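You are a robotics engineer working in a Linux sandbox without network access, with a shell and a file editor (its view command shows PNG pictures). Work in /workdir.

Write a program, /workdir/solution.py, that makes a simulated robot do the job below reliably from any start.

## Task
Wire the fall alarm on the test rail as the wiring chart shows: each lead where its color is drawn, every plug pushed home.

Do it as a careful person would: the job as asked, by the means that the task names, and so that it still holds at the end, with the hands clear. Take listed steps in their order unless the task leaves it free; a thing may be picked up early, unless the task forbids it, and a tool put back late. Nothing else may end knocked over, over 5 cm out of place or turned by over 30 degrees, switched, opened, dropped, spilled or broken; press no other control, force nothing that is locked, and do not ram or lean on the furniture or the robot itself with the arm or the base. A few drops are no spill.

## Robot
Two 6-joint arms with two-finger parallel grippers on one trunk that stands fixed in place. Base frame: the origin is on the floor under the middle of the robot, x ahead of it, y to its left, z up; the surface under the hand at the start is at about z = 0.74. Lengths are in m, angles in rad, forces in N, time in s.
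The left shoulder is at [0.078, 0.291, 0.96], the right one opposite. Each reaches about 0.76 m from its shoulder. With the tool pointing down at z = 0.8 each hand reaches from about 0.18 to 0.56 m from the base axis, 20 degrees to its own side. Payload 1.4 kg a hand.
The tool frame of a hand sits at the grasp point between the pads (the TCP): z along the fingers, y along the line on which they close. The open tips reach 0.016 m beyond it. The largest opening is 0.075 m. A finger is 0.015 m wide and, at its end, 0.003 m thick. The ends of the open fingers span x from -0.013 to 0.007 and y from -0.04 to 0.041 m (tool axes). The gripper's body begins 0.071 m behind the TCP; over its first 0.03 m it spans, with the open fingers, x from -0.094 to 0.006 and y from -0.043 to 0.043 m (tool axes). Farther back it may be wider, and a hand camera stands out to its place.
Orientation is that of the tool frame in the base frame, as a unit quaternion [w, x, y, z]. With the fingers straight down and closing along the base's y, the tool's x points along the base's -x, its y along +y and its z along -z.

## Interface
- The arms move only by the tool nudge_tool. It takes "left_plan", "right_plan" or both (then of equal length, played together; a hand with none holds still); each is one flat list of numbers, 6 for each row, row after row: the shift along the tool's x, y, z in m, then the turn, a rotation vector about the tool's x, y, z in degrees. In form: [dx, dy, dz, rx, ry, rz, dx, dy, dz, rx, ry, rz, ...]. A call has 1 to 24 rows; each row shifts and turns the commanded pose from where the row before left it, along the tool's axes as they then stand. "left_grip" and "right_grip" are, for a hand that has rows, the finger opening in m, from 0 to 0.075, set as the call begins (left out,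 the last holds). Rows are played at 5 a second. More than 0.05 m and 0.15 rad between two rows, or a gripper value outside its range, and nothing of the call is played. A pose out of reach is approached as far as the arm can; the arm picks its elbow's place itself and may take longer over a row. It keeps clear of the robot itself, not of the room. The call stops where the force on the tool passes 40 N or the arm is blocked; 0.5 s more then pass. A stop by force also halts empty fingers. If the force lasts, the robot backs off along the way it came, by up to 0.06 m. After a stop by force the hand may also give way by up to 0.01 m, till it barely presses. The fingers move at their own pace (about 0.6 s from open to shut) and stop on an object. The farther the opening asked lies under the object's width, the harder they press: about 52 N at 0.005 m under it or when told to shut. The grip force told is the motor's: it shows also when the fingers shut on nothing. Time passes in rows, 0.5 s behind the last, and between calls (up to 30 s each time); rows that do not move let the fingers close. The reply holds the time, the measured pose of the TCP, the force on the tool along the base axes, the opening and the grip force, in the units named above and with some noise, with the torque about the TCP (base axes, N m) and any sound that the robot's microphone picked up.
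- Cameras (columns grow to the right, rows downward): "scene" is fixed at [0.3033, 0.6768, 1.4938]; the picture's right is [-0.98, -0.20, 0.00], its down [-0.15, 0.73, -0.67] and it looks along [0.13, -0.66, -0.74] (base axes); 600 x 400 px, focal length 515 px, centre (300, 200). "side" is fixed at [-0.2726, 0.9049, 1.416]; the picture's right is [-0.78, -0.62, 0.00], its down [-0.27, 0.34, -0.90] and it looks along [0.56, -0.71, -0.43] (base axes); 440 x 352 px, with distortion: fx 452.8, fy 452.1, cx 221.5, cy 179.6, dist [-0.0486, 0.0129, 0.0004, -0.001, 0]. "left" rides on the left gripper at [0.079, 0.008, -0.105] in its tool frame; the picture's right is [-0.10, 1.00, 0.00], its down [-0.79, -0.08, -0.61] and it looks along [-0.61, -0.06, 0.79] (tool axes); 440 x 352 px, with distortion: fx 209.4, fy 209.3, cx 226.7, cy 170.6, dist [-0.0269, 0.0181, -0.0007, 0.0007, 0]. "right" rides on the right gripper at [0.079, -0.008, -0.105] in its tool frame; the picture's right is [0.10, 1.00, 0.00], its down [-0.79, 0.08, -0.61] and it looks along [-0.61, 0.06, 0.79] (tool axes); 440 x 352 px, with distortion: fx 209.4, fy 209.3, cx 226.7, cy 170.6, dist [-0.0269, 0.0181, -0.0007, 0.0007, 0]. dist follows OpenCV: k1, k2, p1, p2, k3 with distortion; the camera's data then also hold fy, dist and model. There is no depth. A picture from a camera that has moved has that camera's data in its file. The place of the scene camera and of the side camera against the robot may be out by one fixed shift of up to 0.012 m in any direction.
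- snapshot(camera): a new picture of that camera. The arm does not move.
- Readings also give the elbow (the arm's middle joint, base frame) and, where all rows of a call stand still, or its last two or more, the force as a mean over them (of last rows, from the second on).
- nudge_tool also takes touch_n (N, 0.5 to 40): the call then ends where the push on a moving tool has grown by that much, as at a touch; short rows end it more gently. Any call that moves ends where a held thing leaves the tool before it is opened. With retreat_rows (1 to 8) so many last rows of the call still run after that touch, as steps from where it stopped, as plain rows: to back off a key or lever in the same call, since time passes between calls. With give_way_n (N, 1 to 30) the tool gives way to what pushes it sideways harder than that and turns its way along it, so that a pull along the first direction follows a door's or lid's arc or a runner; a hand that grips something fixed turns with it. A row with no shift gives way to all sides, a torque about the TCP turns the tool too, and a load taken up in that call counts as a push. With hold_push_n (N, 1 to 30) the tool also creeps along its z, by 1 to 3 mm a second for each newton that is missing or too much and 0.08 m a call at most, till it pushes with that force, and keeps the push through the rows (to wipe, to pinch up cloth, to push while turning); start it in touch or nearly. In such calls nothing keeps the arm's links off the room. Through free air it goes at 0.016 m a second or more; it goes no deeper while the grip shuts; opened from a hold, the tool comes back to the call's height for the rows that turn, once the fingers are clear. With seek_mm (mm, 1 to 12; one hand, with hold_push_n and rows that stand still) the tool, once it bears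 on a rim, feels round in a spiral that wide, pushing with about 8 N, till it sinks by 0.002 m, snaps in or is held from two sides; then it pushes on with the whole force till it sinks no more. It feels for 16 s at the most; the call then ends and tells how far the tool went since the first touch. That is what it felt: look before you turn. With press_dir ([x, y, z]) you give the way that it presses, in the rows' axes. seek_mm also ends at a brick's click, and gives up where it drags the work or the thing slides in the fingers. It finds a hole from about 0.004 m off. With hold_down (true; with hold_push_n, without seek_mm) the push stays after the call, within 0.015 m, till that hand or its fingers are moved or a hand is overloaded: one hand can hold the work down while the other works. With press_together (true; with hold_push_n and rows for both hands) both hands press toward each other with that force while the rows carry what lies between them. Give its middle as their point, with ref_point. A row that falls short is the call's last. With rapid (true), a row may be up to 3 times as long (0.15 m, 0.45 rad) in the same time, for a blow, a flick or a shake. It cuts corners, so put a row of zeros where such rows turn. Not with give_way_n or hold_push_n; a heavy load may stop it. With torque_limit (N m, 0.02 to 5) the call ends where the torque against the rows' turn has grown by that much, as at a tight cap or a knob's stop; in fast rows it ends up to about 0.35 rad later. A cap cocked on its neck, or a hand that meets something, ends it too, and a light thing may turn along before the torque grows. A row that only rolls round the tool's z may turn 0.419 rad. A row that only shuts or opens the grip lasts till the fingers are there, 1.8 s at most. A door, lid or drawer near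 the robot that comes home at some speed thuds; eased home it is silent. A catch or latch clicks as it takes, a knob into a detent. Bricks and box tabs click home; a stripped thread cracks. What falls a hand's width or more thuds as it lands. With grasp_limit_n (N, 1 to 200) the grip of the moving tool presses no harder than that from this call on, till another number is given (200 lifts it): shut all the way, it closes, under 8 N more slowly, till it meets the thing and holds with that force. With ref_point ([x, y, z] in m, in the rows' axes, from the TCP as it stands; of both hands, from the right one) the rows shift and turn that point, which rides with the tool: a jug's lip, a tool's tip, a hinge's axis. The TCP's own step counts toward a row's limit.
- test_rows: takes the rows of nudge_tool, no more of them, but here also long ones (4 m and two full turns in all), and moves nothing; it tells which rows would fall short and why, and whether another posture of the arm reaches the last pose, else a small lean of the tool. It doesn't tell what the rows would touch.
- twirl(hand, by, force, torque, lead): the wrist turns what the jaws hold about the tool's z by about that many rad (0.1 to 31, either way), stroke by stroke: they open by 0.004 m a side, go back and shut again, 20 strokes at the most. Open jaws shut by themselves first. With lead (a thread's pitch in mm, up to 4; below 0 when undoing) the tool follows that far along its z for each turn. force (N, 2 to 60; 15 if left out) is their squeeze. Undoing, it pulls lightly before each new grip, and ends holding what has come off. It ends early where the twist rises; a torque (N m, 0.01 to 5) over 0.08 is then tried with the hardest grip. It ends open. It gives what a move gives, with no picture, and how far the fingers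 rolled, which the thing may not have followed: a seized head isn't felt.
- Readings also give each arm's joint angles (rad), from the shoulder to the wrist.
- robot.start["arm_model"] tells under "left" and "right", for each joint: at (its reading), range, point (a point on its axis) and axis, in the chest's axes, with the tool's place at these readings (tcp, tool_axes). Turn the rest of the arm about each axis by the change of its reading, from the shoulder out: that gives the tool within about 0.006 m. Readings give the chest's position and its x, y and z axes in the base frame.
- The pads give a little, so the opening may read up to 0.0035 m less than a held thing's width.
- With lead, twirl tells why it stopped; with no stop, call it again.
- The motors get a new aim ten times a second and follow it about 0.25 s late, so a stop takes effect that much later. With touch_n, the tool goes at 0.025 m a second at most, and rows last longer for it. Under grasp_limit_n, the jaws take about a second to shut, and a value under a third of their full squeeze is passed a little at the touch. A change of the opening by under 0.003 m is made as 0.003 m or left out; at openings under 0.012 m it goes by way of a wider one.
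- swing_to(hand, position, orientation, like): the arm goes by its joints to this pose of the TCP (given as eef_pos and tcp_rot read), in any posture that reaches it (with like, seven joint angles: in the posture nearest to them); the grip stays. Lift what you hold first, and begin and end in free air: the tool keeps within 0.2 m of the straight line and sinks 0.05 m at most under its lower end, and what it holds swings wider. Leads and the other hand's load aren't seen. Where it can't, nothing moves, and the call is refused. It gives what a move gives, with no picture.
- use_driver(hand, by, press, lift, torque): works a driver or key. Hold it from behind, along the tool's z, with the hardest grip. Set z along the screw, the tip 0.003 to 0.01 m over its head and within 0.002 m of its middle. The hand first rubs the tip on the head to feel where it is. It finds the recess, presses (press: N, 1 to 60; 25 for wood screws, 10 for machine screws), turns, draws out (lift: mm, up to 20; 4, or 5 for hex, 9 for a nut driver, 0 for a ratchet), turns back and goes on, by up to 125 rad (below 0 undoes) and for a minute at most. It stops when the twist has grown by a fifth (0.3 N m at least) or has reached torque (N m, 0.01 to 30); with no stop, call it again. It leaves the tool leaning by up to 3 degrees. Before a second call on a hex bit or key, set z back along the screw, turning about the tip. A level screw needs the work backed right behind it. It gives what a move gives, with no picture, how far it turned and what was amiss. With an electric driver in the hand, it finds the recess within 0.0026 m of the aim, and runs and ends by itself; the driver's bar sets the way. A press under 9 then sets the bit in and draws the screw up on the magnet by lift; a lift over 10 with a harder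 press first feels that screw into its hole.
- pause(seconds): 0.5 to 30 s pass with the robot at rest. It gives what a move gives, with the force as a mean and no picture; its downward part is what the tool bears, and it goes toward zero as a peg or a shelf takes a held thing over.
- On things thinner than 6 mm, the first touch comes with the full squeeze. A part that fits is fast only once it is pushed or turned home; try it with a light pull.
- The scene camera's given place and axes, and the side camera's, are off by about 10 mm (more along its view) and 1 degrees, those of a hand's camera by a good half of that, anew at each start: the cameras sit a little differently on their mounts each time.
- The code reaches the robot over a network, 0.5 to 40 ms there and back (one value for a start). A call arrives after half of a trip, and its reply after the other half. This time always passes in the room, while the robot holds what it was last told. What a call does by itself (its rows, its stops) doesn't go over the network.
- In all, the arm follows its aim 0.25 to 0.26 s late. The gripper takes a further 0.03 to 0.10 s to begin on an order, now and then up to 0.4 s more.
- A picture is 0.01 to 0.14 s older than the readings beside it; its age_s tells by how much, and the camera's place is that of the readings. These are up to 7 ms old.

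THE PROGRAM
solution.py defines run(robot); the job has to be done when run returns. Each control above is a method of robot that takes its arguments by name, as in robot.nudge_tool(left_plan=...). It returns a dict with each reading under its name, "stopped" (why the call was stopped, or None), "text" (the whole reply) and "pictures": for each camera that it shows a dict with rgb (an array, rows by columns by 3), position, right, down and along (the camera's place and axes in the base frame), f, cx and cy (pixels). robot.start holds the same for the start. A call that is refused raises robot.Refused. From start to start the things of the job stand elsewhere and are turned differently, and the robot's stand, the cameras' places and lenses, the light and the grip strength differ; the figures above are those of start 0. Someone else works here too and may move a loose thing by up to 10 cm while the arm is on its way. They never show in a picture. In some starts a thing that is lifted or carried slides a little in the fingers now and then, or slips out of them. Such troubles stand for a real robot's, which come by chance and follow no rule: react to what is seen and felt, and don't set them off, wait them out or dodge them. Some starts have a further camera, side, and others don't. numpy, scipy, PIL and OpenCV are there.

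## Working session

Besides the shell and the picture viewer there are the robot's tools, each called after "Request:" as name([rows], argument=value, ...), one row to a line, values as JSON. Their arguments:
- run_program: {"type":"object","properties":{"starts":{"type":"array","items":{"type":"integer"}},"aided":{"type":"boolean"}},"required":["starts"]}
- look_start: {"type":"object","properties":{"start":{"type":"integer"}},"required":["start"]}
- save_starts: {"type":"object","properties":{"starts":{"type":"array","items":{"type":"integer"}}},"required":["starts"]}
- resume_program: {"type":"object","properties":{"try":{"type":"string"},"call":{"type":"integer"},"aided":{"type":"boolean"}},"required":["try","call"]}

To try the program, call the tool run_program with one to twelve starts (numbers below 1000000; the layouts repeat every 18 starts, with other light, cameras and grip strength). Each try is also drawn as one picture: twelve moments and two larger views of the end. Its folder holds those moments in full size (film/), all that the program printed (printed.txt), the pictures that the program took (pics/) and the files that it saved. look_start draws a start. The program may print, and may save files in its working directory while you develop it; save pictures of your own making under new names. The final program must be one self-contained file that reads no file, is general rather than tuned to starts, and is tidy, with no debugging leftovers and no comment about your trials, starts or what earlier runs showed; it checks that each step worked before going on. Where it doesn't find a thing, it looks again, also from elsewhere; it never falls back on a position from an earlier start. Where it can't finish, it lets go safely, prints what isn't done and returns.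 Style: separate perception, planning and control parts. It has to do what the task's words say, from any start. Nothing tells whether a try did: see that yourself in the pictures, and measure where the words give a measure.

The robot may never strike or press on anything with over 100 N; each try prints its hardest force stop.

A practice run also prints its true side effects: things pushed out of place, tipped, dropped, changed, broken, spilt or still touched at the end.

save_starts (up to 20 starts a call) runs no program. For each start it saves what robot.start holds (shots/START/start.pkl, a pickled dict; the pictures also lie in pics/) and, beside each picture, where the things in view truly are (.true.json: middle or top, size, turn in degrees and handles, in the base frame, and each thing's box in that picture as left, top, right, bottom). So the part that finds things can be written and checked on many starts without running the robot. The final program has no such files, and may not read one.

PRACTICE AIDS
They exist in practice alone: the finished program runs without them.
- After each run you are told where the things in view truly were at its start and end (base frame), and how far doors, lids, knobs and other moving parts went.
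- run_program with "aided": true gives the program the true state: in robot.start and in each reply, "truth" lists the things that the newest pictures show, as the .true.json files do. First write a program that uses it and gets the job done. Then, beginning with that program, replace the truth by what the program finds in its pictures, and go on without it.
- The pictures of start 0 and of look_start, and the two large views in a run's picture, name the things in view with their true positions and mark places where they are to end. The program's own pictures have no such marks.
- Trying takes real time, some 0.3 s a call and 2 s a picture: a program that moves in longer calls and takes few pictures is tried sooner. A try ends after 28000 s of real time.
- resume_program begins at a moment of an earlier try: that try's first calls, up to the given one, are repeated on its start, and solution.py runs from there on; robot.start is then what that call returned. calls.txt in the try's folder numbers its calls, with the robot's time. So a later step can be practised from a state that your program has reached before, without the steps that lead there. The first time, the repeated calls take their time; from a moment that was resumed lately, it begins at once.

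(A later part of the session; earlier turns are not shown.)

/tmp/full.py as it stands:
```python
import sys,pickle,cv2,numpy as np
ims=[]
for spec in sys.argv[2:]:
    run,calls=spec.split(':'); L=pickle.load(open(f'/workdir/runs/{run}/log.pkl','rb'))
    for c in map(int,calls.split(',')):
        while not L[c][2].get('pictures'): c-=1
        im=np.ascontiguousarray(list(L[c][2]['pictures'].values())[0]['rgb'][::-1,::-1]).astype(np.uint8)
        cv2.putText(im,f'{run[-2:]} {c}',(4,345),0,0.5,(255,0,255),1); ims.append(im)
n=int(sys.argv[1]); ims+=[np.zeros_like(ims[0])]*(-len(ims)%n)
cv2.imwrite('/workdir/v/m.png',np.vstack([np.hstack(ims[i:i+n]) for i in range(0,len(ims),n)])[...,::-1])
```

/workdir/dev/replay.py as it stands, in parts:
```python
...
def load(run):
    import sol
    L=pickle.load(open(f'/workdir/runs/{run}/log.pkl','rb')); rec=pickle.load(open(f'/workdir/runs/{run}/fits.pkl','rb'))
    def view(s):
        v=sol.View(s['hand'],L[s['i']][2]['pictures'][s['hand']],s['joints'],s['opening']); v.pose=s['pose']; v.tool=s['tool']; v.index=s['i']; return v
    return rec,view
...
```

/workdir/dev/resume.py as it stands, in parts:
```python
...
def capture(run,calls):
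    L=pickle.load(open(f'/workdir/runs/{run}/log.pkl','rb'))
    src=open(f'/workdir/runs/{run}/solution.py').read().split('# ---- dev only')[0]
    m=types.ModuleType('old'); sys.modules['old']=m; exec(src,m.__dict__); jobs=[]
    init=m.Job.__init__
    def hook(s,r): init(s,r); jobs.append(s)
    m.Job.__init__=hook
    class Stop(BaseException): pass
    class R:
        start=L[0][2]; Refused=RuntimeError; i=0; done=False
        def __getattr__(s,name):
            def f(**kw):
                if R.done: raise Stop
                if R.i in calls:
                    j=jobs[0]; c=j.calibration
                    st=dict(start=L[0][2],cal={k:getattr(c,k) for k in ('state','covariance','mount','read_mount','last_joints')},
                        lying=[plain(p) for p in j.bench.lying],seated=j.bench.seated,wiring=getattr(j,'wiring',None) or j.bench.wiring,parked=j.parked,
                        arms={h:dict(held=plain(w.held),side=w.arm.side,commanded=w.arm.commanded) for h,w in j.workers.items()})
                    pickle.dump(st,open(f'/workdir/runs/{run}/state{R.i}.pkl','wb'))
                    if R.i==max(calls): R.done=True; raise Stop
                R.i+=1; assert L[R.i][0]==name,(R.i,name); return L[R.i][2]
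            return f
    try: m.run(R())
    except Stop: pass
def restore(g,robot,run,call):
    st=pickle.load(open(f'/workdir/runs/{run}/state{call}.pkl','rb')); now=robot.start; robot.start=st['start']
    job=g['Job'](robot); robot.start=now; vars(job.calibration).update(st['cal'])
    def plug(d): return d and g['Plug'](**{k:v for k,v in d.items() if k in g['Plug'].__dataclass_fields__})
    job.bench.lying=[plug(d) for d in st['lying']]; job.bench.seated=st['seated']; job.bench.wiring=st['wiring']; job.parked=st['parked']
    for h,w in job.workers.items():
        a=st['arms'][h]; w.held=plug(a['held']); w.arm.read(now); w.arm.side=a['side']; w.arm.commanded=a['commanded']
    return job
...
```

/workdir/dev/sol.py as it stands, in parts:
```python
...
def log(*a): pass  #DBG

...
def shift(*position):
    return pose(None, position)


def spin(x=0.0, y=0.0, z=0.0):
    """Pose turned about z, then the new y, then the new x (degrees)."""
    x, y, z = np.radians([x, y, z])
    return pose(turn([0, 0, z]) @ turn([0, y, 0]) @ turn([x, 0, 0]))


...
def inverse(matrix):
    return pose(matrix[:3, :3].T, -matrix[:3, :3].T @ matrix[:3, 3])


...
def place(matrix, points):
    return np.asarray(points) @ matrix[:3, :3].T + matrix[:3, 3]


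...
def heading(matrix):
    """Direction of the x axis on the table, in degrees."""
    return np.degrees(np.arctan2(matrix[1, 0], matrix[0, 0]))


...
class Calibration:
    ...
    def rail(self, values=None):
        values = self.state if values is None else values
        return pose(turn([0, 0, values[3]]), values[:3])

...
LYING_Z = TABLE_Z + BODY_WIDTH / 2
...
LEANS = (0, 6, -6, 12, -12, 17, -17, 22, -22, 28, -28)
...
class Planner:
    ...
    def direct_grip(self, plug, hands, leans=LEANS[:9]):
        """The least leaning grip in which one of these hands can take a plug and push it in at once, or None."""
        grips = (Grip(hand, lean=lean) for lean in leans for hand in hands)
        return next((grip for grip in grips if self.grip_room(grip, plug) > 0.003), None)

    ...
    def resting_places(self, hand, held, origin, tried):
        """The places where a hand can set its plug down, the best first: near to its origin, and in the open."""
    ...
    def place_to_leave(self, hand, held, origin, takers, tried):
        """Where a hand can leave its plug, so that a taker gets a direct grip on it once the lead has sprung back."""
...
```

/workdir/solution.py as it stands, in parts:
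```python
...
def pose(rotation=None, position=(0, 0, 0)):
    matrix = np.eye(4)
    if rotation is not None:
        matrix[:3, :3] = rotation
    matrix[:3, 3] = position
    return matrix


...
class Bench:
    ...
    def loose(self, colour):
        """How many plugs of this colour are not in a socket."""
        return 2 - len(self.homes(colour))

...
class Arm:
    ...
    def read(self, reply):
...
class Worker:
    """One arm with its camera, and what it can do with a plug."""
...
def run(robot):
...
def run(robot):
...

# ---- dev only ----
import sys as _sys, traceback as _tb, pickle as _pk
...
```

View /workdir/v/m.png

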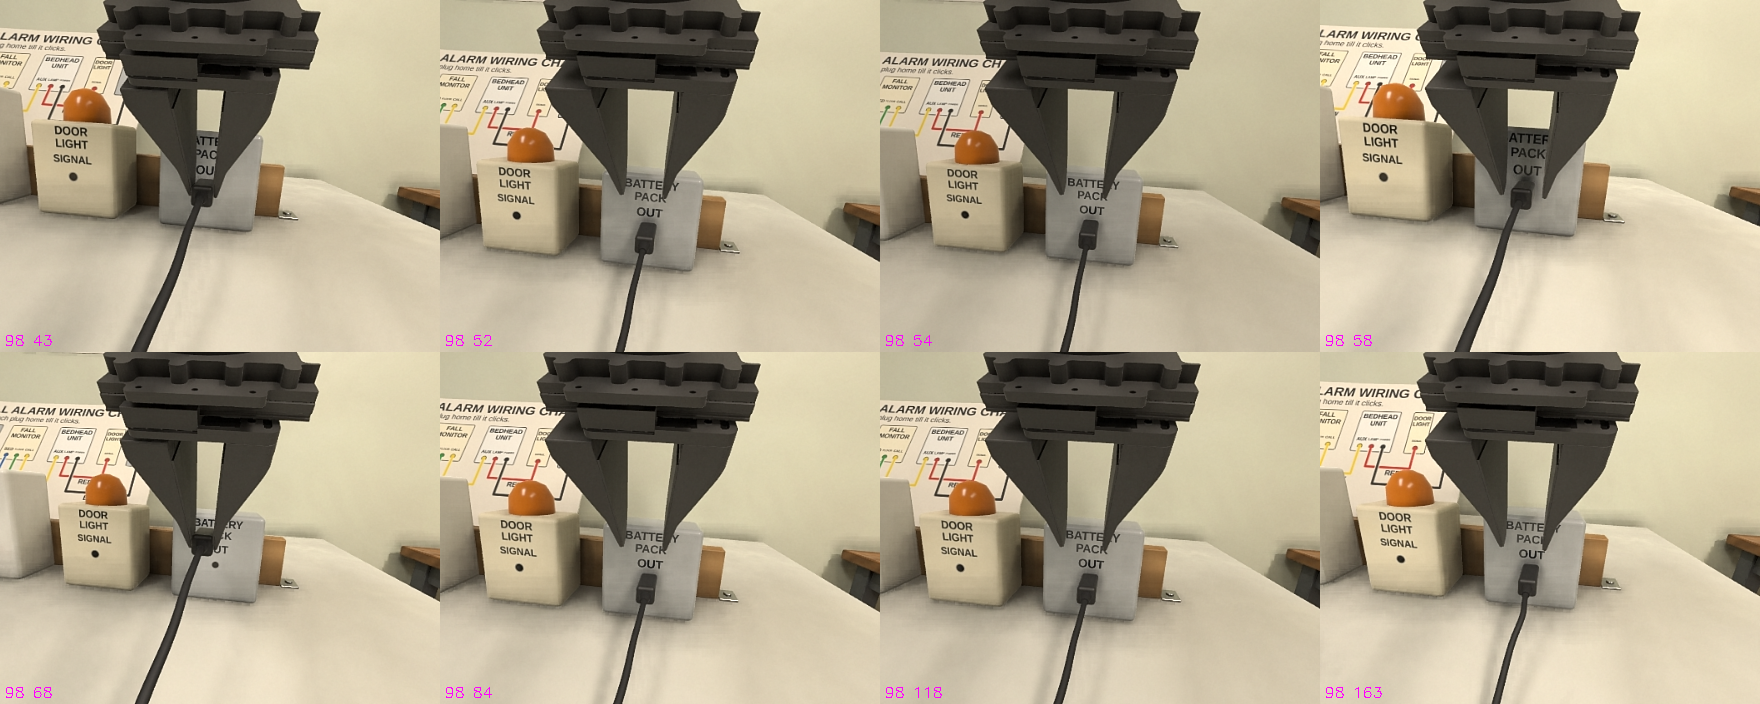

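```bash
cd /workdir; awk '($1>=160 && $1<=221)||($1>=253 && $1<=316)' runs/028_start124/log.txt | grep -v "^[0-9]* $\|way out" | cut -c1-100 | grep -v "at -0.01[14]\|at -18"; python3 /tmp/full.py 4 028_start124:165,183,199,213,260,276,292,305
```

```text
161    look left 5 [ 0.1 -1.1 -0.9  0.3  0.  -0. ]
161    held [ 0.1  0.  -0.  -0.1 -0.3  0.1] misfit 0.23 width 0.0140
163    look left 5 [-0.1 -0.5 -0.4 -0.1 -0.1 -0.1]
163    held [ 0.   0.  -0.2  0.1 -0.2 -0.1] misfit 0.19 width 0.0140
166    look left 5 [-0.4  0.4  0.3 -0.2 -0.  -0.1]
166    held [ 0.3 -0.1  0.1  0.4  0.4 -0.1] misfit 0.19 width 0.0140
167    at -0.008 [-9.5  0.6 -1.1  0.7 -0.3  0.2] [-1.7 -0.2  1. ]
168    at -0.006 [-5.7  1.1  1.6  0.7 -0.8  0.3] [-1.4  0.5  0.8]
169    at -0.005 [-5.   1.3  1.2  0.8 -0.9  0.3] [-1.4  0.1  0.8]
170    at -0.004 [-5.3 -0.1  0.2  0.8 -0.8  0.2] [-1.3  0.2  1. ]
171    at 0.006 [ 0.2  0.5 -3.7  0.7 -0.5  0.1] [-2.7  0.7  1.8]
172    push 8 3 [ 0.1  1.2 -9.1  0.2  1.7  0.1] room 34.1
175    miss
177    look left 5 [1.  0.3 0.1 0.2 0.3 0.2]
177    held [-0.1  0.1 -0.1 -0.2 -0.   0. ] misfit 0.21 width 0.0140
179    look left 3 [-0.1 -0.1 -0.4  0.1 -0.1 -0. ]
179    held [ 0.2 -0.  -0.1 -0.  -0.2  0. ] misfit 0.21 width 0.0140
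182    look left 5 [-0.1 -0.4 -0.2 -0.1 -0.1  0. ]
182    held [-0.  -0.  -0.2 -0.3 -0.5 -0. ] misfit 0.26 width 0.0140
183    at -0.008 [-7.2  0.3  1.6 -0.6 -0.3  0.2] [-1.4  0.   0.3]
184    at -0.006 [-9.7  0.8 -0.5 -0.7  0.3  0.3] [-1.8 -0.6  0.3]
185    at -0.005 [-5.1  0.5  0.8 -0.7  0.2  0.2] [-1.6  0.1  0.6]
186    at -0.004 [-5.  -0.   0.7 -0.7  0.2  0.1] [-1.3  0.2  0.8]
187    at 0.006 [-0.2  0.3 -4.4 -0.9  0.8  0.2] [-3.4 -0.6  1. ]
188    push 8 3 [ 0.   1.6 -9.  -0.5  1.6  0.3] room 33.6
191    miss
193    look left 5 [ 0.2  1.1  0.6 -0.2  0.2 -0.1]
193    held [ 0.1 -0.1  0.2  0.5  0.2 -0.1] misfit 0.19 width 0.0140
195    look left 4 [-0.6  0.2 -0.2 -0.1 -0.1 -0. ]
195    held [ 0.2 -0.  -0.1 -0.2  0.   0.1] misfit 0.17 width 0.0140
198    look left 4 [-0.3  0.3  0.1 -0.1 -0.  -0.1]
198    held [-0.1 -0.   0.  -0.   0.6  0. ] misfit 0.13 width 0.0140
199    at -0.008 [-8.5  0.2  2.4  0.1 -1.5  0.2] [-0.   0.4  1.4]
200    at -0.006 [-9.3  0.   0.7 -0.  -1.2  0.1] [-0.3  0.1  0.7]
201    at 0.006 [ 0.8  0.4 -3.6 -0.5  1.  -0. ] [-2.7 -0.4  0.6]
202    push 8 3 [  0.8   2.4 -10.9  -0.1   2.2   0.3] room 32.6
205    miss
207    look left 6 [ 0.8 -0.8 -0.2  0.3  0.1  0.3]
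207    held [-0.3  0.2  0.1  0.3 -0.  -0.1] misfit 0.35 width 0.0140
209    look left 4 [-0.1 -0.4 -0.3 -0.  -0.1 -0. ]
209    held [-0.2 -0.1 -0.1  0.  -0.3 -0. ] misfit 0.21 width 0.0140
212    look left 5 [-0.1 -0.3 -0.2 -0.1 -0.1 -0. ]
212    held [ 0.3  0.   0.  -0.5  0.1  0. ] misfit 0.19 width 0.0140
213    at -0.008 [-13.8   0.1  -1.   -0.3  -1.6   0.2] [-0.6 -0.5  1.5]
214    at -0.006 [-2.6  1.1  3.8 -0.5 -0.8  0.2] [-1.9 -0.5  0.7]
215    at -0.005 [-4.4  0.5 -1.1 -0.6 -0.1  0.2] [-1.6 -0.1  0.5]
216    at -0.004 [-1.9  0.   0.7 -0.6 -0.4  0.1] [-2.  -0.2  0.5]
217    at 0.006 [-0.   0.7 -4.  -0.7  0.5  0.1] [-3.6  0.2  0.9]
218    push 8 3 [-0.   2.8 -8.3 -0.3  1.8  0.3] room 34.0
221    miss
221   lay down at [-90.  368.  -31.9] 0
253    look left 10 [0.2 0.2 0.2 0.1 0.  0.1]
253    held [-0.4 -0.2 -0.3 -0.3 -0.3 -0. ] misfit 0.33 width 0.0140
253    tail cover 0.99 of 128
255    look left 5 [-0.2 -0.5 -0.5  0.   0.1 -0.1]
255    held [-2.3 -0.   0.9 -0.2 -1.  -0.1] misfit 0.25 width 0.0140
257    look left 5 [-0.4 -0.4 -0.1 -0.2 -0.1  0. ]
257    held [ 0.1  0.  -0.2  0.3  1.2  0.1] misfit 0.25 width 0.0140
260    look left 4 [ 0.1 -0.1  0.  -0.  -0.  -0. ]
260    held [ 0.   0.  -0.   0.2  0.1  0. ] misfit 0.27 width 0.0140
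261    at -0.008 [-6.9  0.1  1.6  1.  -0.8  0.4] [-1.3 -0.2  0.8]
262    at -0.006 [-5.6  0.2  1.6  1.1 -1.1  0.4] [-0.9  0.2  1. ]
263    at -0.005 [-6.1  0.1  0.3  1.1 -0.9  0.4] [-1.3  0.1  0.8]
264    at 0.006 [ 0.   0.2 -4.4  1.  -0.6  0.3] [-2.6  0.4  1.2]
265    push 8 3 [-1.2 -0.5 -9.   0.3  2.1  0. ] room 36.7
268    miss
270    look left 6 [ 0.6 -0.5 -0.1  0.2  0.2  0.3]
270    held [ 0.1  0.  -0.2 -0.3  0.3  0. ] misfit 0.41 width 0.0140
272    look left 5 [-0.2 -0.5 -0.4  0.  -0.2 -0. ]
272    held [-0.2 -0.1  0.2  0.1 -0.1 -0.1] misfit 0.25 width 0.0140
275    look left 5 [-0.2 -0.2 -0.  -0.1 -0.1 -0. ]
275    held [-0.1  0.   0.   0.  -0.   0. ] misfit 0.27 width 0.0140
276    at -0.008 [-6.7 -0.1  2.4  0.2 -1.6  0.1] [-1.4  0.   0.9]
277    at -0.006 [-6.1  0.7  1.7  0.2 -1.7  0.1] [-1.7  0.   0.7]
278    at -0.005 [-11.    0.3  -3.   -0.2   0.9   0.3] [-1.7 -0.2  0.6]
279    at -0.004 [-6.  -0.3  0.1 -0.2  0.5  0.1] [-1.  -0.   0.5]
280    at 0.006 [-0.3  0.3 -4.9 -0.2  1.4  0.1] [-3.1  1.1 -0.3]
281    push 8 3 [ 0.2  1.  -8.8 -0.3  2.   0.2] room 35.6
284    miss
286    look left 5 [ 0.4  1.2  0.4 -0.1  0.2 -0.1]
286    held [-0.1  0.   0.1  0.  -1.  -0.1] misfit 0.29 width 0.0140
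288    look left 4 [-0.5  0.1 -0.  -0.  -0.1 -0.1]
288    held [-0.  -0.1 -0.1  0.2  0.8  0.1] misfit 0.18 width 0.0140
291    look left 5 [-0.2  0.1 -0.1 -0.1 -0.1 -0. ]
291    held [ 0.1  0.1 -0.  -0.3  0.1 -0. ] misfit 0.25 width 0.0140
292    at -0.008 [-9.6 -0.  -0.2  0.2 -0.3 -0.1] [-1.6  0.3  0.7]
293    at 0.006 [ 0.1 -1.5 -5.3 -0.   0.  -0.1] [-2.2  0.9  1.9]
294    push 8 3 [ 0.3 -1.4 -9.2 -0.3  2.2  0.2] room 35.0
297    miss
299    look left 5 [ 1.  -0.5  0.   0.2  0.2  0.2]
299    held [-2.9  0.2  1.5  0.1 -1.7 -0.1] misfit 0.31 width 0.0140
301    look left 5 [-0.3 -0.7 -0.6  0.  -0.2  0. ]
301    held [ 1.1 -0.2 -1.   0.3  1.6  0. ] misfit 0.27 width 0.0140
304    look left 5 [-0.4  0.8  0.5 -0.2  0.  -0.2]
304    held [ 0.6 -0.  -0.2 -0.2  0.2  0.1] misfit 0.29 width 0.0140
305    at -0.008 [-7.7  0.7 -0.7  0.3  0.3  0.3] [-1.5  0.1  0.8]
306    at -0.006 [-5.2  1.2  1.2  0.5 -0.3  0.3] [-1.3  0.1  0.4]
307    at -0.005 [-4.3  1.3  1.7  0.4 -0.5  0.3] [-0.8  0.2  0.8]
308    at -0.004 [-4.   1.2  1.   0.4 -0.5  0.3] [-0.8  0.2  1. ]
309    at 0.006 [-1.2 -1.1 -4.5  0.3 -0.   0. ] [-2.5  0.1  1.1]
310    push 8 3 [12.  -1.6  2.6  0.1 -1.6 -0.4] room 26.8
311    heard snap
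311    push 20 6 [28.2 -2.2  3.2 -0.1 -1.9 -0.1] room 10.6
312    push 17 6 [28.8 -2.6  1.6 -0.  -0.3 -0.2] room 9.7
313   left 0 snapped
316    look left 3 [ 0.7  0.1  0.4 -0.   0.  -0. ]
316    seated? gap -1.5 fill 0.91 range 0.38
316    socket 0 -0.0015
316    under ['black']
316 JOIN blue 2 [-209.7  140.2  -31.9] -112 t=565
```

View /workdir/v/m.png

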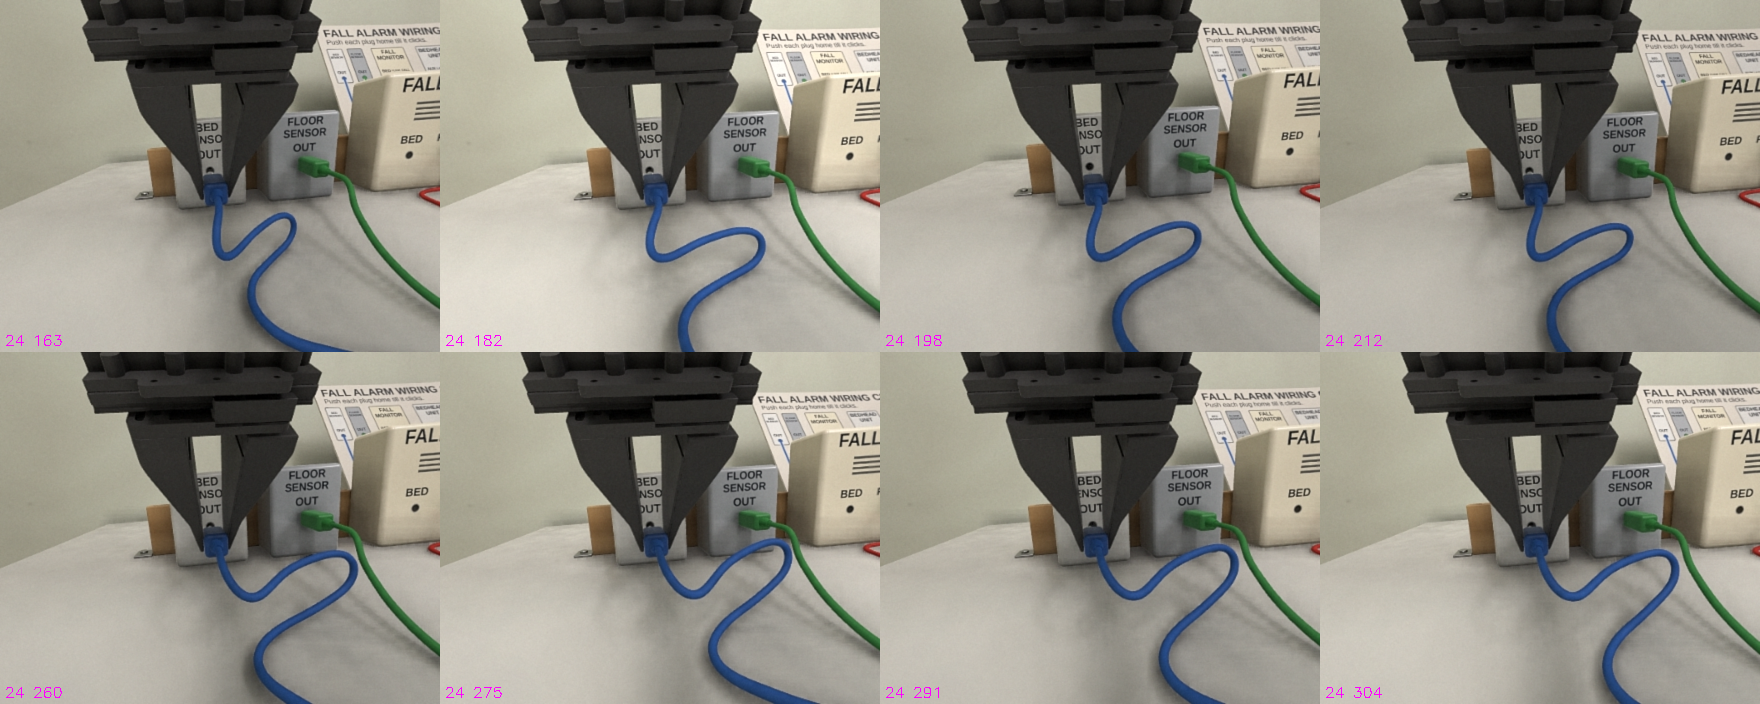

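```bash
cd /workdir; cat > /tmp/aims2.py <<'E'
import re,glob,os,sys,numpy as np
np.set_printoptions(suppress=True,precision=1,linewidth=200)
def vec(l): return np.array(re.search(r'\[([^\]]*)\]',l)[1].split(),float)
rows=[]
for d in sorted(sum((glob.glob(f'/workdir/runs/{p}_start*') for p in sys.argv[1:]),[])):
    tries=[]; cur=None
    for l in open(d+'/log.txt'):
        if ' at -18' in l: cur=dict(pre=None,touch=None,push=[]); tries.append(cur)
        elif cur is not None and re.search(r' at -0\.0',l): cur['pre']=vec(l)
        elif cur is not None and re.search(r' at 0\.0',l): cur['touch']=vec(l)
        elif cur is not None and re.search(r' push (8 3|20 6|20 10|17 6)',l): cur['push'].append(vec(l))
        elif cur is not None and l.strip().endswith(' miss'): cur['res']='miss'; cur=None
        elif cur is not None and 'STALL' in l: cur['res']='stall'; cur=None
        elif 'JOIN' in l: col=l.split()[2]
        m=re.search(r'left (\d) (snapped|NOT)',l)
        if m and cur is not None:
            cur['res']='ok'; rows.append((os.path.basename(d),int(m[1]),[t for t in tries if 'res' in t])); tries=[]; cur=None
        elif m: tries=[]
import pickle; pickle.dump(rows,open('/tmp/aimrows.pkl','wb'))
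from collections import Counter
print(Counter(sum(t['res']=='miss' for t in r[2]) for r in rows))
for blk in (0,1):
  for side in (0,1):
    B=np.array([r[2][-1]['push'][-1][1:3] for r in rows if (r[1] in(7,9))==blk and (r[1]>4)==side] or [[0,0]])
    print(blk,side,len(B),B.mean(0),B.std(0))
for r in rows:
    n=sum(t['res']=='miss' for t in r[2])
    if n>=1:
        ok=r[2][-1]; b=ok['push'][-1][1:3]
        print(r[0][4:],r[1],'bias',b,'| pre',*[t['pre'][1:3] for t in r[2] if t['pre'] is not None],'| touch',*[t['touch'][1:3] for t in r[2]][:5])
E
python3 /tmp/aims2.py 024 025 028
```

```text
Counter({0: 309, 1: 33, 2: 4, 3: 3, 7: 2, 4: 2})
0 0 175 [-0.2  0.2] [0.9 0.7]
0 1 105 [-0.1  0. ] [0.8 0.7]
1 0 1 [0. 0.] [0. 0.]
1 1 73 [0.1 0.4] [0.7 1. ]
start105 9 bias [2.5 0.7] | pre [ 0.3 -0.1] [0.6 1.5] | touch [ 0.7 -3.3] [0.3 0.6]
start106 1 bias [-0.7 -1.2] | pre [ 1.1 -4.4] [0.2 0.3] [-0.1  0.3] | touch [  0.9 -11.5] [-0.1 -8.6] [1. 0.]
start106 6 bias [-0.5 -0.4] | pre [-0.6 -0.4] [0.3 0.3] | touch [-3.4 -2.9] [ 0.6 -1.2]
start72 9 bias [-0.   0.4] | pre [0.2 1. ] [ 0.6 -0.3] [ 0.3 -0.8] | touch [-0.9  0. ] [ 0.1 -0.1] [-0.7  0. ]
start73 9 bias [1.  1.1] | pre [-0.5 -0.5] [-0.1 -0.7] | touch [ 1.3 -0.1] [ 0.3 -0.8]
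start73 1 bias [0.5 0.1] | pre [-0.3 -0.3] [-0.1 -0. ] [ 0.2 -3.7] [-0.4 -0.7] | touch [ 0.1 -3.2] [-0.  -0.3] [-1.  -2.2] [ 0.3 -1.3]
start73 8 bias [ 0.1 -0.3] | pre [-0.5  0.2] [-0.5 -1. ] [ 0.1 -0.5] | touch [ 0.7 -0.3] [-0.5 -1.7] [-0.8  1.3]
start73 7 bias [-0.2  0.8] | pre [0.1 0.9] [-0.7 -0.1] | touch [-1.3 -4. ] [-0.5  0.5]
start74 3 bias [ 0.3 -0.2] | pre [0.3 0.7] [0.3 0. ] | touch [ 0.8 -1.9] [ 0.8 -1. ]
start76 8 bias [-1.   0.8] | pre [-0.5  0.1] [0.1 0.9] | touch [-1.5 -5.3] [-1.1 -0.7]
start77 1 bias [-0.9 -0.3] | pre [0.4 0.7] [-0.2  0.1] | touch [ 0.3 -3.2] [-0.4 -2.2]
start77 3 bias [0.4 0.5] | pre [-0.1 -0.4] [ 0.3 -0.2] | touch [-0.4 -3.5] [0.1 0.8]
start78 1 bias [-1.8  0. ] | pre [-0.6  0.9] [ 0.2 -1.4] [ 0.4 -0.6] | touch [ 1.8 -3.1] [-1.  -1.8] [-0.2  1. ]
start78 6 bias [1.5 0.3] | pre [0.2 0.6] [-0.1  0.6] | touch [-1.5 -8.1] [-0.5  0.1]
start78 5 bias [-0.3  0.8] | pre [-22.2  -1.2] [-0.1 -0.7] [1.3 0.3] [-0.2  0.3] | touch [-18.3  -7.6] [ 0.9 -4.9] [ 2.  -4.3] [ 0.  -0.2]
start78 4 bias [0.3 1.3] | pre [-0.4  0. ] [ 1.  -0.7] [ 1.  -2.4] [1.4 2.1] [0.6 0.3] [-0.4 -0.5] [1.8 1.3] [-0.3 -0.1] [0.6 0.3] [ 0.6 -0. ] [0.4 0.1] [ 0.2 -0.7] [0.4 0. ] [-0.   0.2] [-0.7 -0.2] [-0.2 -0.6] | touch [-1.2 -2.4] [-0.5 -2.5] [-1.8 -5.4] [-1.2 -3.1] [-2.  -6.3]
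start79 2 bias [0.4 0.4] | pre [-0.2  0.3] [-1.4  1.1] | touch [ 4.4 -3.6] [ 0.3 -1.5]
start79 5 bias [-0.5 -0. ] | pre [0.5 2.1] [0.6 0.3] | touch [ 0.9 -2.6] [-0.7  0.9]
start79 8 bias [0.8 1.4] | pre [0.6 0.2] [-0.   0.3] | touch [-0.2 -4.2] [ 0.1 -1.6]
start80 6 bias [-1.   1.2] | pre [ 1.6 -3.1] [-0.7 -0.3] | touch [ 1.  -7.4] [ 2.2 -1.2]
start80 4 bias [-0.7  0.2] | pre [-1.2 -1.4] [2.9 0.6] [-0.5  0. ] | touch [ 2.1 -2.9] [ 2.3 -2.4] [-1.6 -0.7]
start86 1 bias [-1.7 -1.1] | pre [-0.1  0.5] [ 0.5 -0.1] [-0.7  0.4] [-0.5  0.1] | touch [-0.3 -5. ] [ 0.7 -3. ] [-0.4 -2.9] [ 0.  -1.1]
start86 3 bias [-0.3 -0. ] | pre [0.5 0.3] [ 0.4 -0.5] | touch [-0.  -1.1] [ 0.5 -1.4]
start104 9 bias [-0.4 -0.2] | pre [ 0.4 -0.5] [-0.3  0.7] [ 0.7 -1.2] | touch [0.4 1.5] [-0.5 -4.4] [ 1.5 -0.2]
start104 1 bias [-1.1  0.9] | pre [0.2 0. ] [-0.1  0.1] | touch [-0.  -4.3] [ 0.4 -2. ]
start104 4 bias [0.5 0.9] | pre [-0.6 -0.1] [-0.4  0. ] | touch [-0.  -4.3] [ 1.  -0.5]
start123 5 bias [-0.4  0.4] | pre [-0.4  1.4] [-0.5 -0.5] | touch [-2.3 -4.5] [0.6 1.2]
start123 4 bias [-0.7  0.5] | pre [-0.3 -0.4] [0.4 0.4] | touch [5.2 0.1] [-0.8 -0.9]
start123 9 bias [2.  0.3] | pre [-0.5  0.6] [-0.2  0.2] | touch [-1.  -1.9] [1.9 0.5]
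start124 1 bias [ 1.5 -0.3] | pre [ 0.4 -0.7] [ 0.6 -2.6] | touch [ 0.3 -3.3] [-0.1  0.8]
start124 3 bias [ 0.4 -0.7] | pre [-0.3  0.6] [-0.5 -0.5] | touch [-1.2 -4.8] [-0.6 -1.1]
start124 0 bias [-2.6  1.6] | pre [-0.1  0.2] [-0.   0.7] [0.  0.7] [0.  0.7] [0.1 0.3] [-0.3  0.1] [-0.  -0.2] [1.2 1. ] | touch [ 0.5 -3.7] [ 0.3 -4.4] [ 0.4 -3.6] [ 0.7 -4. ] [ 0.2 -4.4]
start124 9 bias [-0.4  1. ] | pre [-0.8  0.4] [ 0.6 -0.4] | touch [ 0.9 -3.9] [-0.3  0.5]
start124 8 bias [ 1.3 -0.2] | pre [-0.2  0.2] [0.  0.5] [ 0.3 -0.7] [-0.5 -0.8] [-0.7  0.2] [-0.1 -0.5] | touch [-0.1 -9.4] [-0.4 -7.7] [-0.  -8.3] [0.8 0.1] [-0.  -7.4]
start84 3 bias [-0.2 -0.2] | pre [-0.4  0.2] [1.2 0.4] | touch [-0.7 -2.7] [ 0.3 -0.3]
start91 1 bias [-0.2  0.4] | pre [-0.7 -0.4] [-0.2 -0.3] | touch [-0.7 -7.8] [0.3 0.8]
start91 0 bias [-0.2 -0. ] | pre [ 0.4 -0.2] [ 0.3 -0.7] | touch [ 0.9 -5.8] [0.7 2.6]
start91 2 bias [0.3 0.6] | pre [-0.   0.3] [-0.3  0.2] | touch [-2.6 -4.2] [ 0.1 -0.8]
start91 6 bias [-0.2  0.6] | pre [-0.6  0.2] [0.2 1.4] | touch [-0.9 -4.2] [0.3 0.6]
start92 0 bias [-1.1 -1.4] | pre [-8.6  1.8] [-0.3  0.4] | touch [-6. -3.] [-1.  -1.3]
start94 0 bias [-0.1  0.9] | pre [0.2 1. ] [-0.7 -0.2] | touch [ 0.7 -5. ] [ 0.  -0.6]
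start94 5 bias [-0.7  0.1] | pre [-0.   0.2] [0.7 0. ] [-0.5 -0.6] [0.6 1.2] [0.8 0.6] [-0.3 -0.7] [-0.5 -0.4] [ 0.1 -0.1] | touch [-1.6  1. ] [ 0.5 -5.2] [-0.3  1.1] [-1.3 -7.4] [-0.6 -4.6]
start96 1 bias [ 0.2 -0.3] | pre [ 0.8 -1.2] [-0.5 -0. ] | touch [ 0.5 -0.5] [-0.2  0.9]
start96 0 bias [ 1.8 -0.2] | pre [0.7 0.1] [ 0.2 -0.5] | touch [ 1.  -5.1] [1.3 0.8]
```

```bash
cd /workdir; python3 dev/resume.py 028_start98 534 553 >/dev/null 2>&1; cat src/p*.py > dev/sol.py; cat > /tmp/rest.py <<'E'
import sys,pickle,time,numpy as np
sys.path.insert(0,'/workdir/dev')
import sol
from sol import *
from resume import restore
sol.log=lambda *a:None
np.set_printoptions(suppress=True,precision=0,linewidth=200)
L=pickle.load(open('/workdir/runs/028_start98/log.pkl','rb'))
for call,(x,y,h) in ((534,(-175.3,169.2,-159)),(553,(-138,187,-163))):
    class R: start=L[call][2]; Refused=RuntimeError
    job=restore(vars(sol),R,'028_start98',call)
    w=job.workers['left']; P=job.planner; rail=job.calibration.rail()
    origin=shift(*place(rail,[x/1e3,y/1e3,0])[:2],LYING_Z)@spin(z=h)
    t=time.time(); rs=list(P.resting_places('left',w.held,origin,[]))
    print(len(rs),time.time()-t)
    for i,r in enumerate(rs):
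        if i<25 or abs(heading(r))<100 and i<200: print(i,place(inverse(rail),r[:3,3])[:2]*1e3,round(heading(r)),bool(P.direct_grip(r,['left'],LEANS[:3])),end=' | ')
    t=time.time(); r=P.place_to_leave('left',w.held,origin,['left'],[]); print('\n->',place(inverse(rail),r[:3,3])[:2]*1e3,heading(r),time.time()-t)
E
python3 /tmp/rest.py
```

```text
Traceback (most recent call last):
  File "/tmp/rest.py", line 11, in <module>
    job=restore(vars(sol),R,'028_start98',call)
  File "/workdir/dev/resume.py", line 34, in restore
    a=st['arms'][h]; w.held=plug(a['held']); w.arm.read(now); w.arm.side=a['side']; w.arm.commanded=a['commanded']
                                             ~~~~~~~~~~^^^^^
  File "/workdir/dev/sol.py", line 1610, in read
    joints = np.array(reply[f"{self.hand}_joint angles"])[Chain.JOINTS]
                      ~~~~~^^^^^^^^^^^^^^^^^^^^^^^^^^^^^
KeyError: 'left_joint angles'
```

```bash
cd /workdir; sed -i 's/class R: start=L\[call\]\[2\]/class R: start=L[call-1][2]/' /tmp/rest.py; python3 /tmp/rest.py
```

```text
560 2.4512298107147217
0 [-170.  169.] -150 False | 1 [-170.  169.] -165 False | 2 [-170.  169.] -135 False | 3 [-170.  169.] -120 False | 4 [-200.  169.] -150 False | 5 [-170.  194.] -150 False | 6 [-170.  144.] -150 False | 7 [-200.  169.] -165 False | 8 [-170.  194.] -165 False | 9 [-170.  144.] -165 False | 10 [-170.  169.] -105 True | 11 [-170.  169.] -180 False | 12 [-200.  169.] -135 False | 13 [-170.  194.] -135 False | 14 [-170.  144.] -135 False | 15 [-200.  194.] -150 False | 16 [-200.  144.] -150 False | 17 [-140.  169.] -150 False | 18 [-200.  194.] -165 False | 19 [-200.  144.] -165 False | 20 [-140.  169.] -165 False | 21 [-170.  169.] -90 True | 22 [-170.  169.] 165 False | 23 [-200.  169.] -120 False | 24 [-140.  194.]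 -150 False | 59 [-200.  169.] -90 True | 63 [-170.  194.] -90 True | 92 [-200.  194.] -90 True | 93 [-140.  169.] -90 True | 119 [-140.  194.] -90 True | 120 [-140.  144.] -90 True | 144 [-170.  219.] -90 True | 155 [-170.  169.] 90 False | 173 [-200.  219.] -90 True | 191 [-115.  169.] -90 True | 195 [-170.  169.] 75 True | 196 [-140.  219.] -90 True | 
-> [-140.  194.] -150.0 8.649409770965576
543 2.2675423622131348
0 [-140.  187.] -165 False | 1 [-140.  187.] -150 False | 2 [-140.  187.] -135 False | 3 [-115.  187.] -165 False | 4 [-140.  187.] -120 False | 5 [-140.  212.] -165 False | 6 [-140.  162.] -165 False | 7 [-140.  187.] -180 False | 8 [-115.  187.] -150 False | 9 [-140.  212.] -150 False | 10 [-140.  162.] -150 False | 11 [-170.  187.] -165 False | 12 [-115.  212.] -165 False | 13 [-115.  162.] -165 False | 14 [-140.  187.] -105 True | 15 [-140.  187.] 165 False | 16 [-170.  187.] -150 False | 17 [-115.  187.] -135 False | 18 [-115.  212.] -150 False | 19 [-115.  162.] -150 False | 20 [-140.  212.] -135 False | 21 [-140.  162.] -135 False | 22 [-170.  212.] -165 False | 23 [-170.  162.] -165 False | 24 [-140.  187.] -90 True | 78 [-115.  187.] -90 True | 85 [-140.  212.] -90 True | 86 [-140.  162.] -90 True | 111 [-170.  187.] -90 True | 122 [-115.  212.] -90 True | 123 [-115.  162.] -90 True | 147 [-140.  187.] 90 False | 152 [-170.  212.] -90 True | 153 [-170.  162.] -90 True | 195 [-90. 187.] -90 True | 198 [-140.  187.] 75 True | 
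-> [-170.  212.] -165.0 7.538514614105225
```

```bash
cd /workdir; sed -n 1,135p src/p2_perception.py
```

```text
# ======================================================================================
# Perception
# ======================================================================================

class View:
    """One picture of a hand camera. Its pose is the best estimate of where that camera truly was."""

    def __init__(self, hand, picture, joints, opening):
        self.hand, self.joints, self.opening = hand, joints, opening
        self.rgb = np.asarray(picture["rgb"], np.float32)
        self.grey = np.ascontiguousarray(self.rgb[..., 1])
        self.read_pose = pose(squared_up([picture[k] for k in ("right", "down", "along")]), picture["position"])
        self.focal = np.array([picture["f"], picture.get("fy", picture["f"])], float)
        self.centre = np.array([picture["cx"], picture["cy"]], float) - 0.5
        self.bend = np.array(picture.get("dist", np.zeros(5)), float)
        self.size = np.array(self.grey.shape[::-1])
        self.pose = self.read_pose
        self.tool = None
        self.hidden = None      # mask of what the hand and the seated plugs hide
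        self.marks = {}
        self.covers = {}

    def project(self, points, camera=None):
        """Pixels of points; those beside or behind the camera land far outside the picture."""
        camera = self.pose if camera is None else camera
        local = (np.asarray(points) - camera[:3, 3]) @ camera[:3, :3]
        x, y = np.moveaxis(local[..., :2] / np.maximum(local[..., 2:], 1e-3), -1, 0)
        square = np.minimum(x * x + y * y, 2.5)
        k1, k2, p1, p2, k3 = self.bend
        gain = 1 + square * (k1 + square * (k2 + square * k3))
        skew = 2 * np.clip(x * y, -2, 2)
        bent = np.stack([x * gain + p1 * skew + p2 * (square + 2 * np.minimum(x * x, 2.5)),
                         y * gain + p2 * skew + p1 * (square + 2 * np.minimum(y * y, 2.5))], -1)
        return bent * self.focal + self.centre

    def inside(self, pixels, border=1):
        return ((pixels >= border) & (pixels <= self.size - 1 - border)).all(-1)

    def sample(self, image, points, camera=None):
        """The image's values at a 2-d grid of points, and which of these are in the picture."""
        pixels = self.project(points, camera).astype(np.float32)
        return cv2.remap(image, pixels[..., 0], pixels[..., 1], cv2.INTER_LINEAR), self.inside(pixels)

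    def shadow(self, parts, frame, grow=0):
        """Mask of the pixels that convex solids, given in a frame, cover."""
        mask = np.zeros(self.grey.shape, np.uint8)
        for part in parts:
            outline = cv2.convexHull(np.round(self.project(place(frame, part)) * 8).astype(np.int32))
            cv2.fillConvexPoly(mask, outline, 1, shift=3)
        return (cv2.dilate(mask, disc(grow)) if grow else mask) > 0

    def gripper_mask(self, grow=2):
        return (self.shadow(finger_parts(self.opening), self.tool, grow)
                | self.shadow(palm_parts(self.opening), self.tool, 5))

    def coverage(self, parts, frame, pixels, blur, camera=None):
        """How much of each pixel convex solids cover, with soft edges."""
        outside = np.min([outline_distance(self.project(place(frame, part), camera), pixels)
                          for part in parts], axis=0)
        return 0.5 - 0.5 * np.tanh(outside / blur)

    def balanced(self):
        """The picture with the table's grey as 1 in all three colours."""
        if "balanced" not in self.covers:
            pixels = self.rgb[::3, ::3].reshape(-1, 3)
            light = pixels.mean(1)
            plain = pixels[(np.ptp(pixels, axis=1) < 0.3 * light) & (light > 0.6 * np.percentile(light, 90))]
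            top = self.rgb[:self.size[1] // 2:3, ::3].reshape(-1, 3)
            tint = np.median(top / np.maximum(top.mean(1, keepdims=True), 1), axis=0)
            self.covers["balanced"] = self.rgb / (tint * np.median(plain.mean(1))).astype(np.float32)
        return self.covers["balanced"]

    def whiteness(self):
        """The least of the three colours: low on all plugs and leads, high on the table and the units."""
        if "whiteness" not in self.covers:
            self.covers["whiteness"] = self.balanced().min(2)
        return self.covers["whiteness"]

    def cover(self, colour):
        """How much of each pixel a lead of this colour covers (0 to 1)."""
        if colour not in self.covers:
            self.covers[colour] = dark_cover(self.balanced()) if colour == "black" \
                else colour_cover(self.balanced(), HUES[colour])
        return self.covers[colour]

    def veiled(self, colour):
        """Mask of where a plug of this colour might be hidden, by other leads too."""
        if ("others", colour) not in self.covers:
            others = np.max([self.cover(other) for other in PIN_LENGTH if other != colour], axis=0)
            self.covers["others", colour] = (others > 0.5) & (self.cover(colour) < 0.5)
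        return self.hidden | self.covers["others", colour]


def disc(radius):
    return cv2.getStructuringElement(cv2.MORPH_ELLIPSE, (2 * radius + 1,) * 2)


def outline_distance(points, pixels):
    """Signed distance of pixels from the convex outline of points; below zero inside."""
    outline = points[cv2.convexHull(points.astype(np.float32), returnPoints=False)[:, 0]]
    edges = np.roll(outline, -1, 0) - outline
    normals = edges[:, ::-1] * [1, -1] / np.maximum(np.hypot(*edges.T), 1e-9)[:, None]
    return (pixels @ normals.T - (outline * normals).sum(1)).max(1)


def chroma_of(hue):
    """The way from grey toward a colour, as a unit vector."""
    chroma = np.array(hue, np.float32) - np.mean(hue, dtype=np.float32)
    return chroma / np.linalg.norm(chroma)


def colour_cover(image, hue):
    light = image.mean(2)
    chroma = image - light[..., None]
    strength = chroma @ chroma_of(hue)
    match = strength / np.maximum(np.linalg.norm(chroma, axis=2), 1e-3)
    core = (match > 0.93) & (strength > 0.09) & (strength > 0.36 * light)
    full = cv2.dilate(strength * core, disc(2))
    cover = np.clip(strength / np.maximum(full, 1e-3), 0, 1) * (full > 0) * (match > 0.6)
    solid = cv2.morphologyEx((core | (cover > 0.5)).astype(np.uint8), cv2.MORPH_CLOSE, disc(1))
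    return np.maximum(cover, cv2.erode(solid, disc(1))).astype(np.float32)


def dark_cover(image):
    light = image.max(2)
    core = (light < 0.45) & (np.ptp(image, axis=2) < 0.09)
    darkest = cv2.erode(np.where(core, light, 9).astype(np.float32), disc(2))
    ground = np.maximum(cv2.dilate(light, disc(3)), 0.6)
    cover = np.clip((ground - light) / np.maximum(ground - darkest, 0.1), 0, 1) * (darkest < 9)
    cover *= np.ptp(image, axis=2) < 0.14
    solid = cv2.morphologyEx((core | (cover > 0.5)).astype(np.uint8), cv2.MORPH_CLOSE, disc(1))
    return np.maximum(cover, cv2.erode(solid, disc(1))).astype(np.float32)
```

```bash
cd /workdir; cat > /tmp/picks2.py <<'E'
"""replays a run; stores for each pick the overview, hover and last views, the plug and the outcome"""
import sys,pickle,types,numpy as np,os
os.environ['OMP_NUM_THREADS']='1'
def pack(v):
    d={k:x for k,x in vars(v).items() if k not in('covers','grey','marks')}; d['rgb']=v.rgb.astype(np.uint8); return d
def go(run):
    L=pickle.load(open(f'/workdir/runs/{run}/log.pkl','rb'))
    src=open(f'/workdir/runs/{run}/solution.py').read().split('# ---- dev only')[0]
    m=types.ModuleType('old'); sys.modules['old']=m; exec(src,m.__dict__); out=[]; looks=[]
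    class R:
        start=L[0][2]; Refused=RuntimeError; i=0
        def __getattr__(s,name):
            def f(**kw):
                R.i+=1; assert L[R.i][0]==name,(R.i,name); return L[R.i][2]
            return f
    look=m.Worker.look
    def l2(s):
        v=look(s); looks.append((R.i,v)); del looks[:-8]; return v
    m.Worker.look=l2
    pu=m.Worker.pick_up
    def p2(s,plug,grip,overview):
        e=dict(run=run,call=R.i,colour=plug.colour,plug=plug.pose.copy(),grip=dict(vars(grip)),seated=dict(s.bench.seated),rail=s.calibration.rail(),over=pack(overview),loose=s.bench.loose(plug.colour))
        try: pu(s,plug,grip,overview); e['taken']=s.origin
        finally:
            e['views']=[(i,pack(v)) for i,v in looks if i>e['call']]; out.append(e)
    m.Worker.pick_up=p2
    try: m.run(R())
    except Exception as x: print(run,repr(x))
    pickle.dump(out,open(f'/tmp/pk/{run}.pkl','wb'))
for r in sys.argv[1:]: go(r)
E
mkdir -p /tmp/pk; df -h /tmp | tail -1; ls runs | grep "^02[58]_" | OMP_NUM_THREADS=1 OPENBLAS_NUM_THREADS=1 nohup xargs -n1 -P2 python3 /tmp/picks2.py > /tmp/picks2.out 2>&1 &
sleep 1; echo started
```

```text
/dev/vda        252G   12G   71G  14% /
started
```

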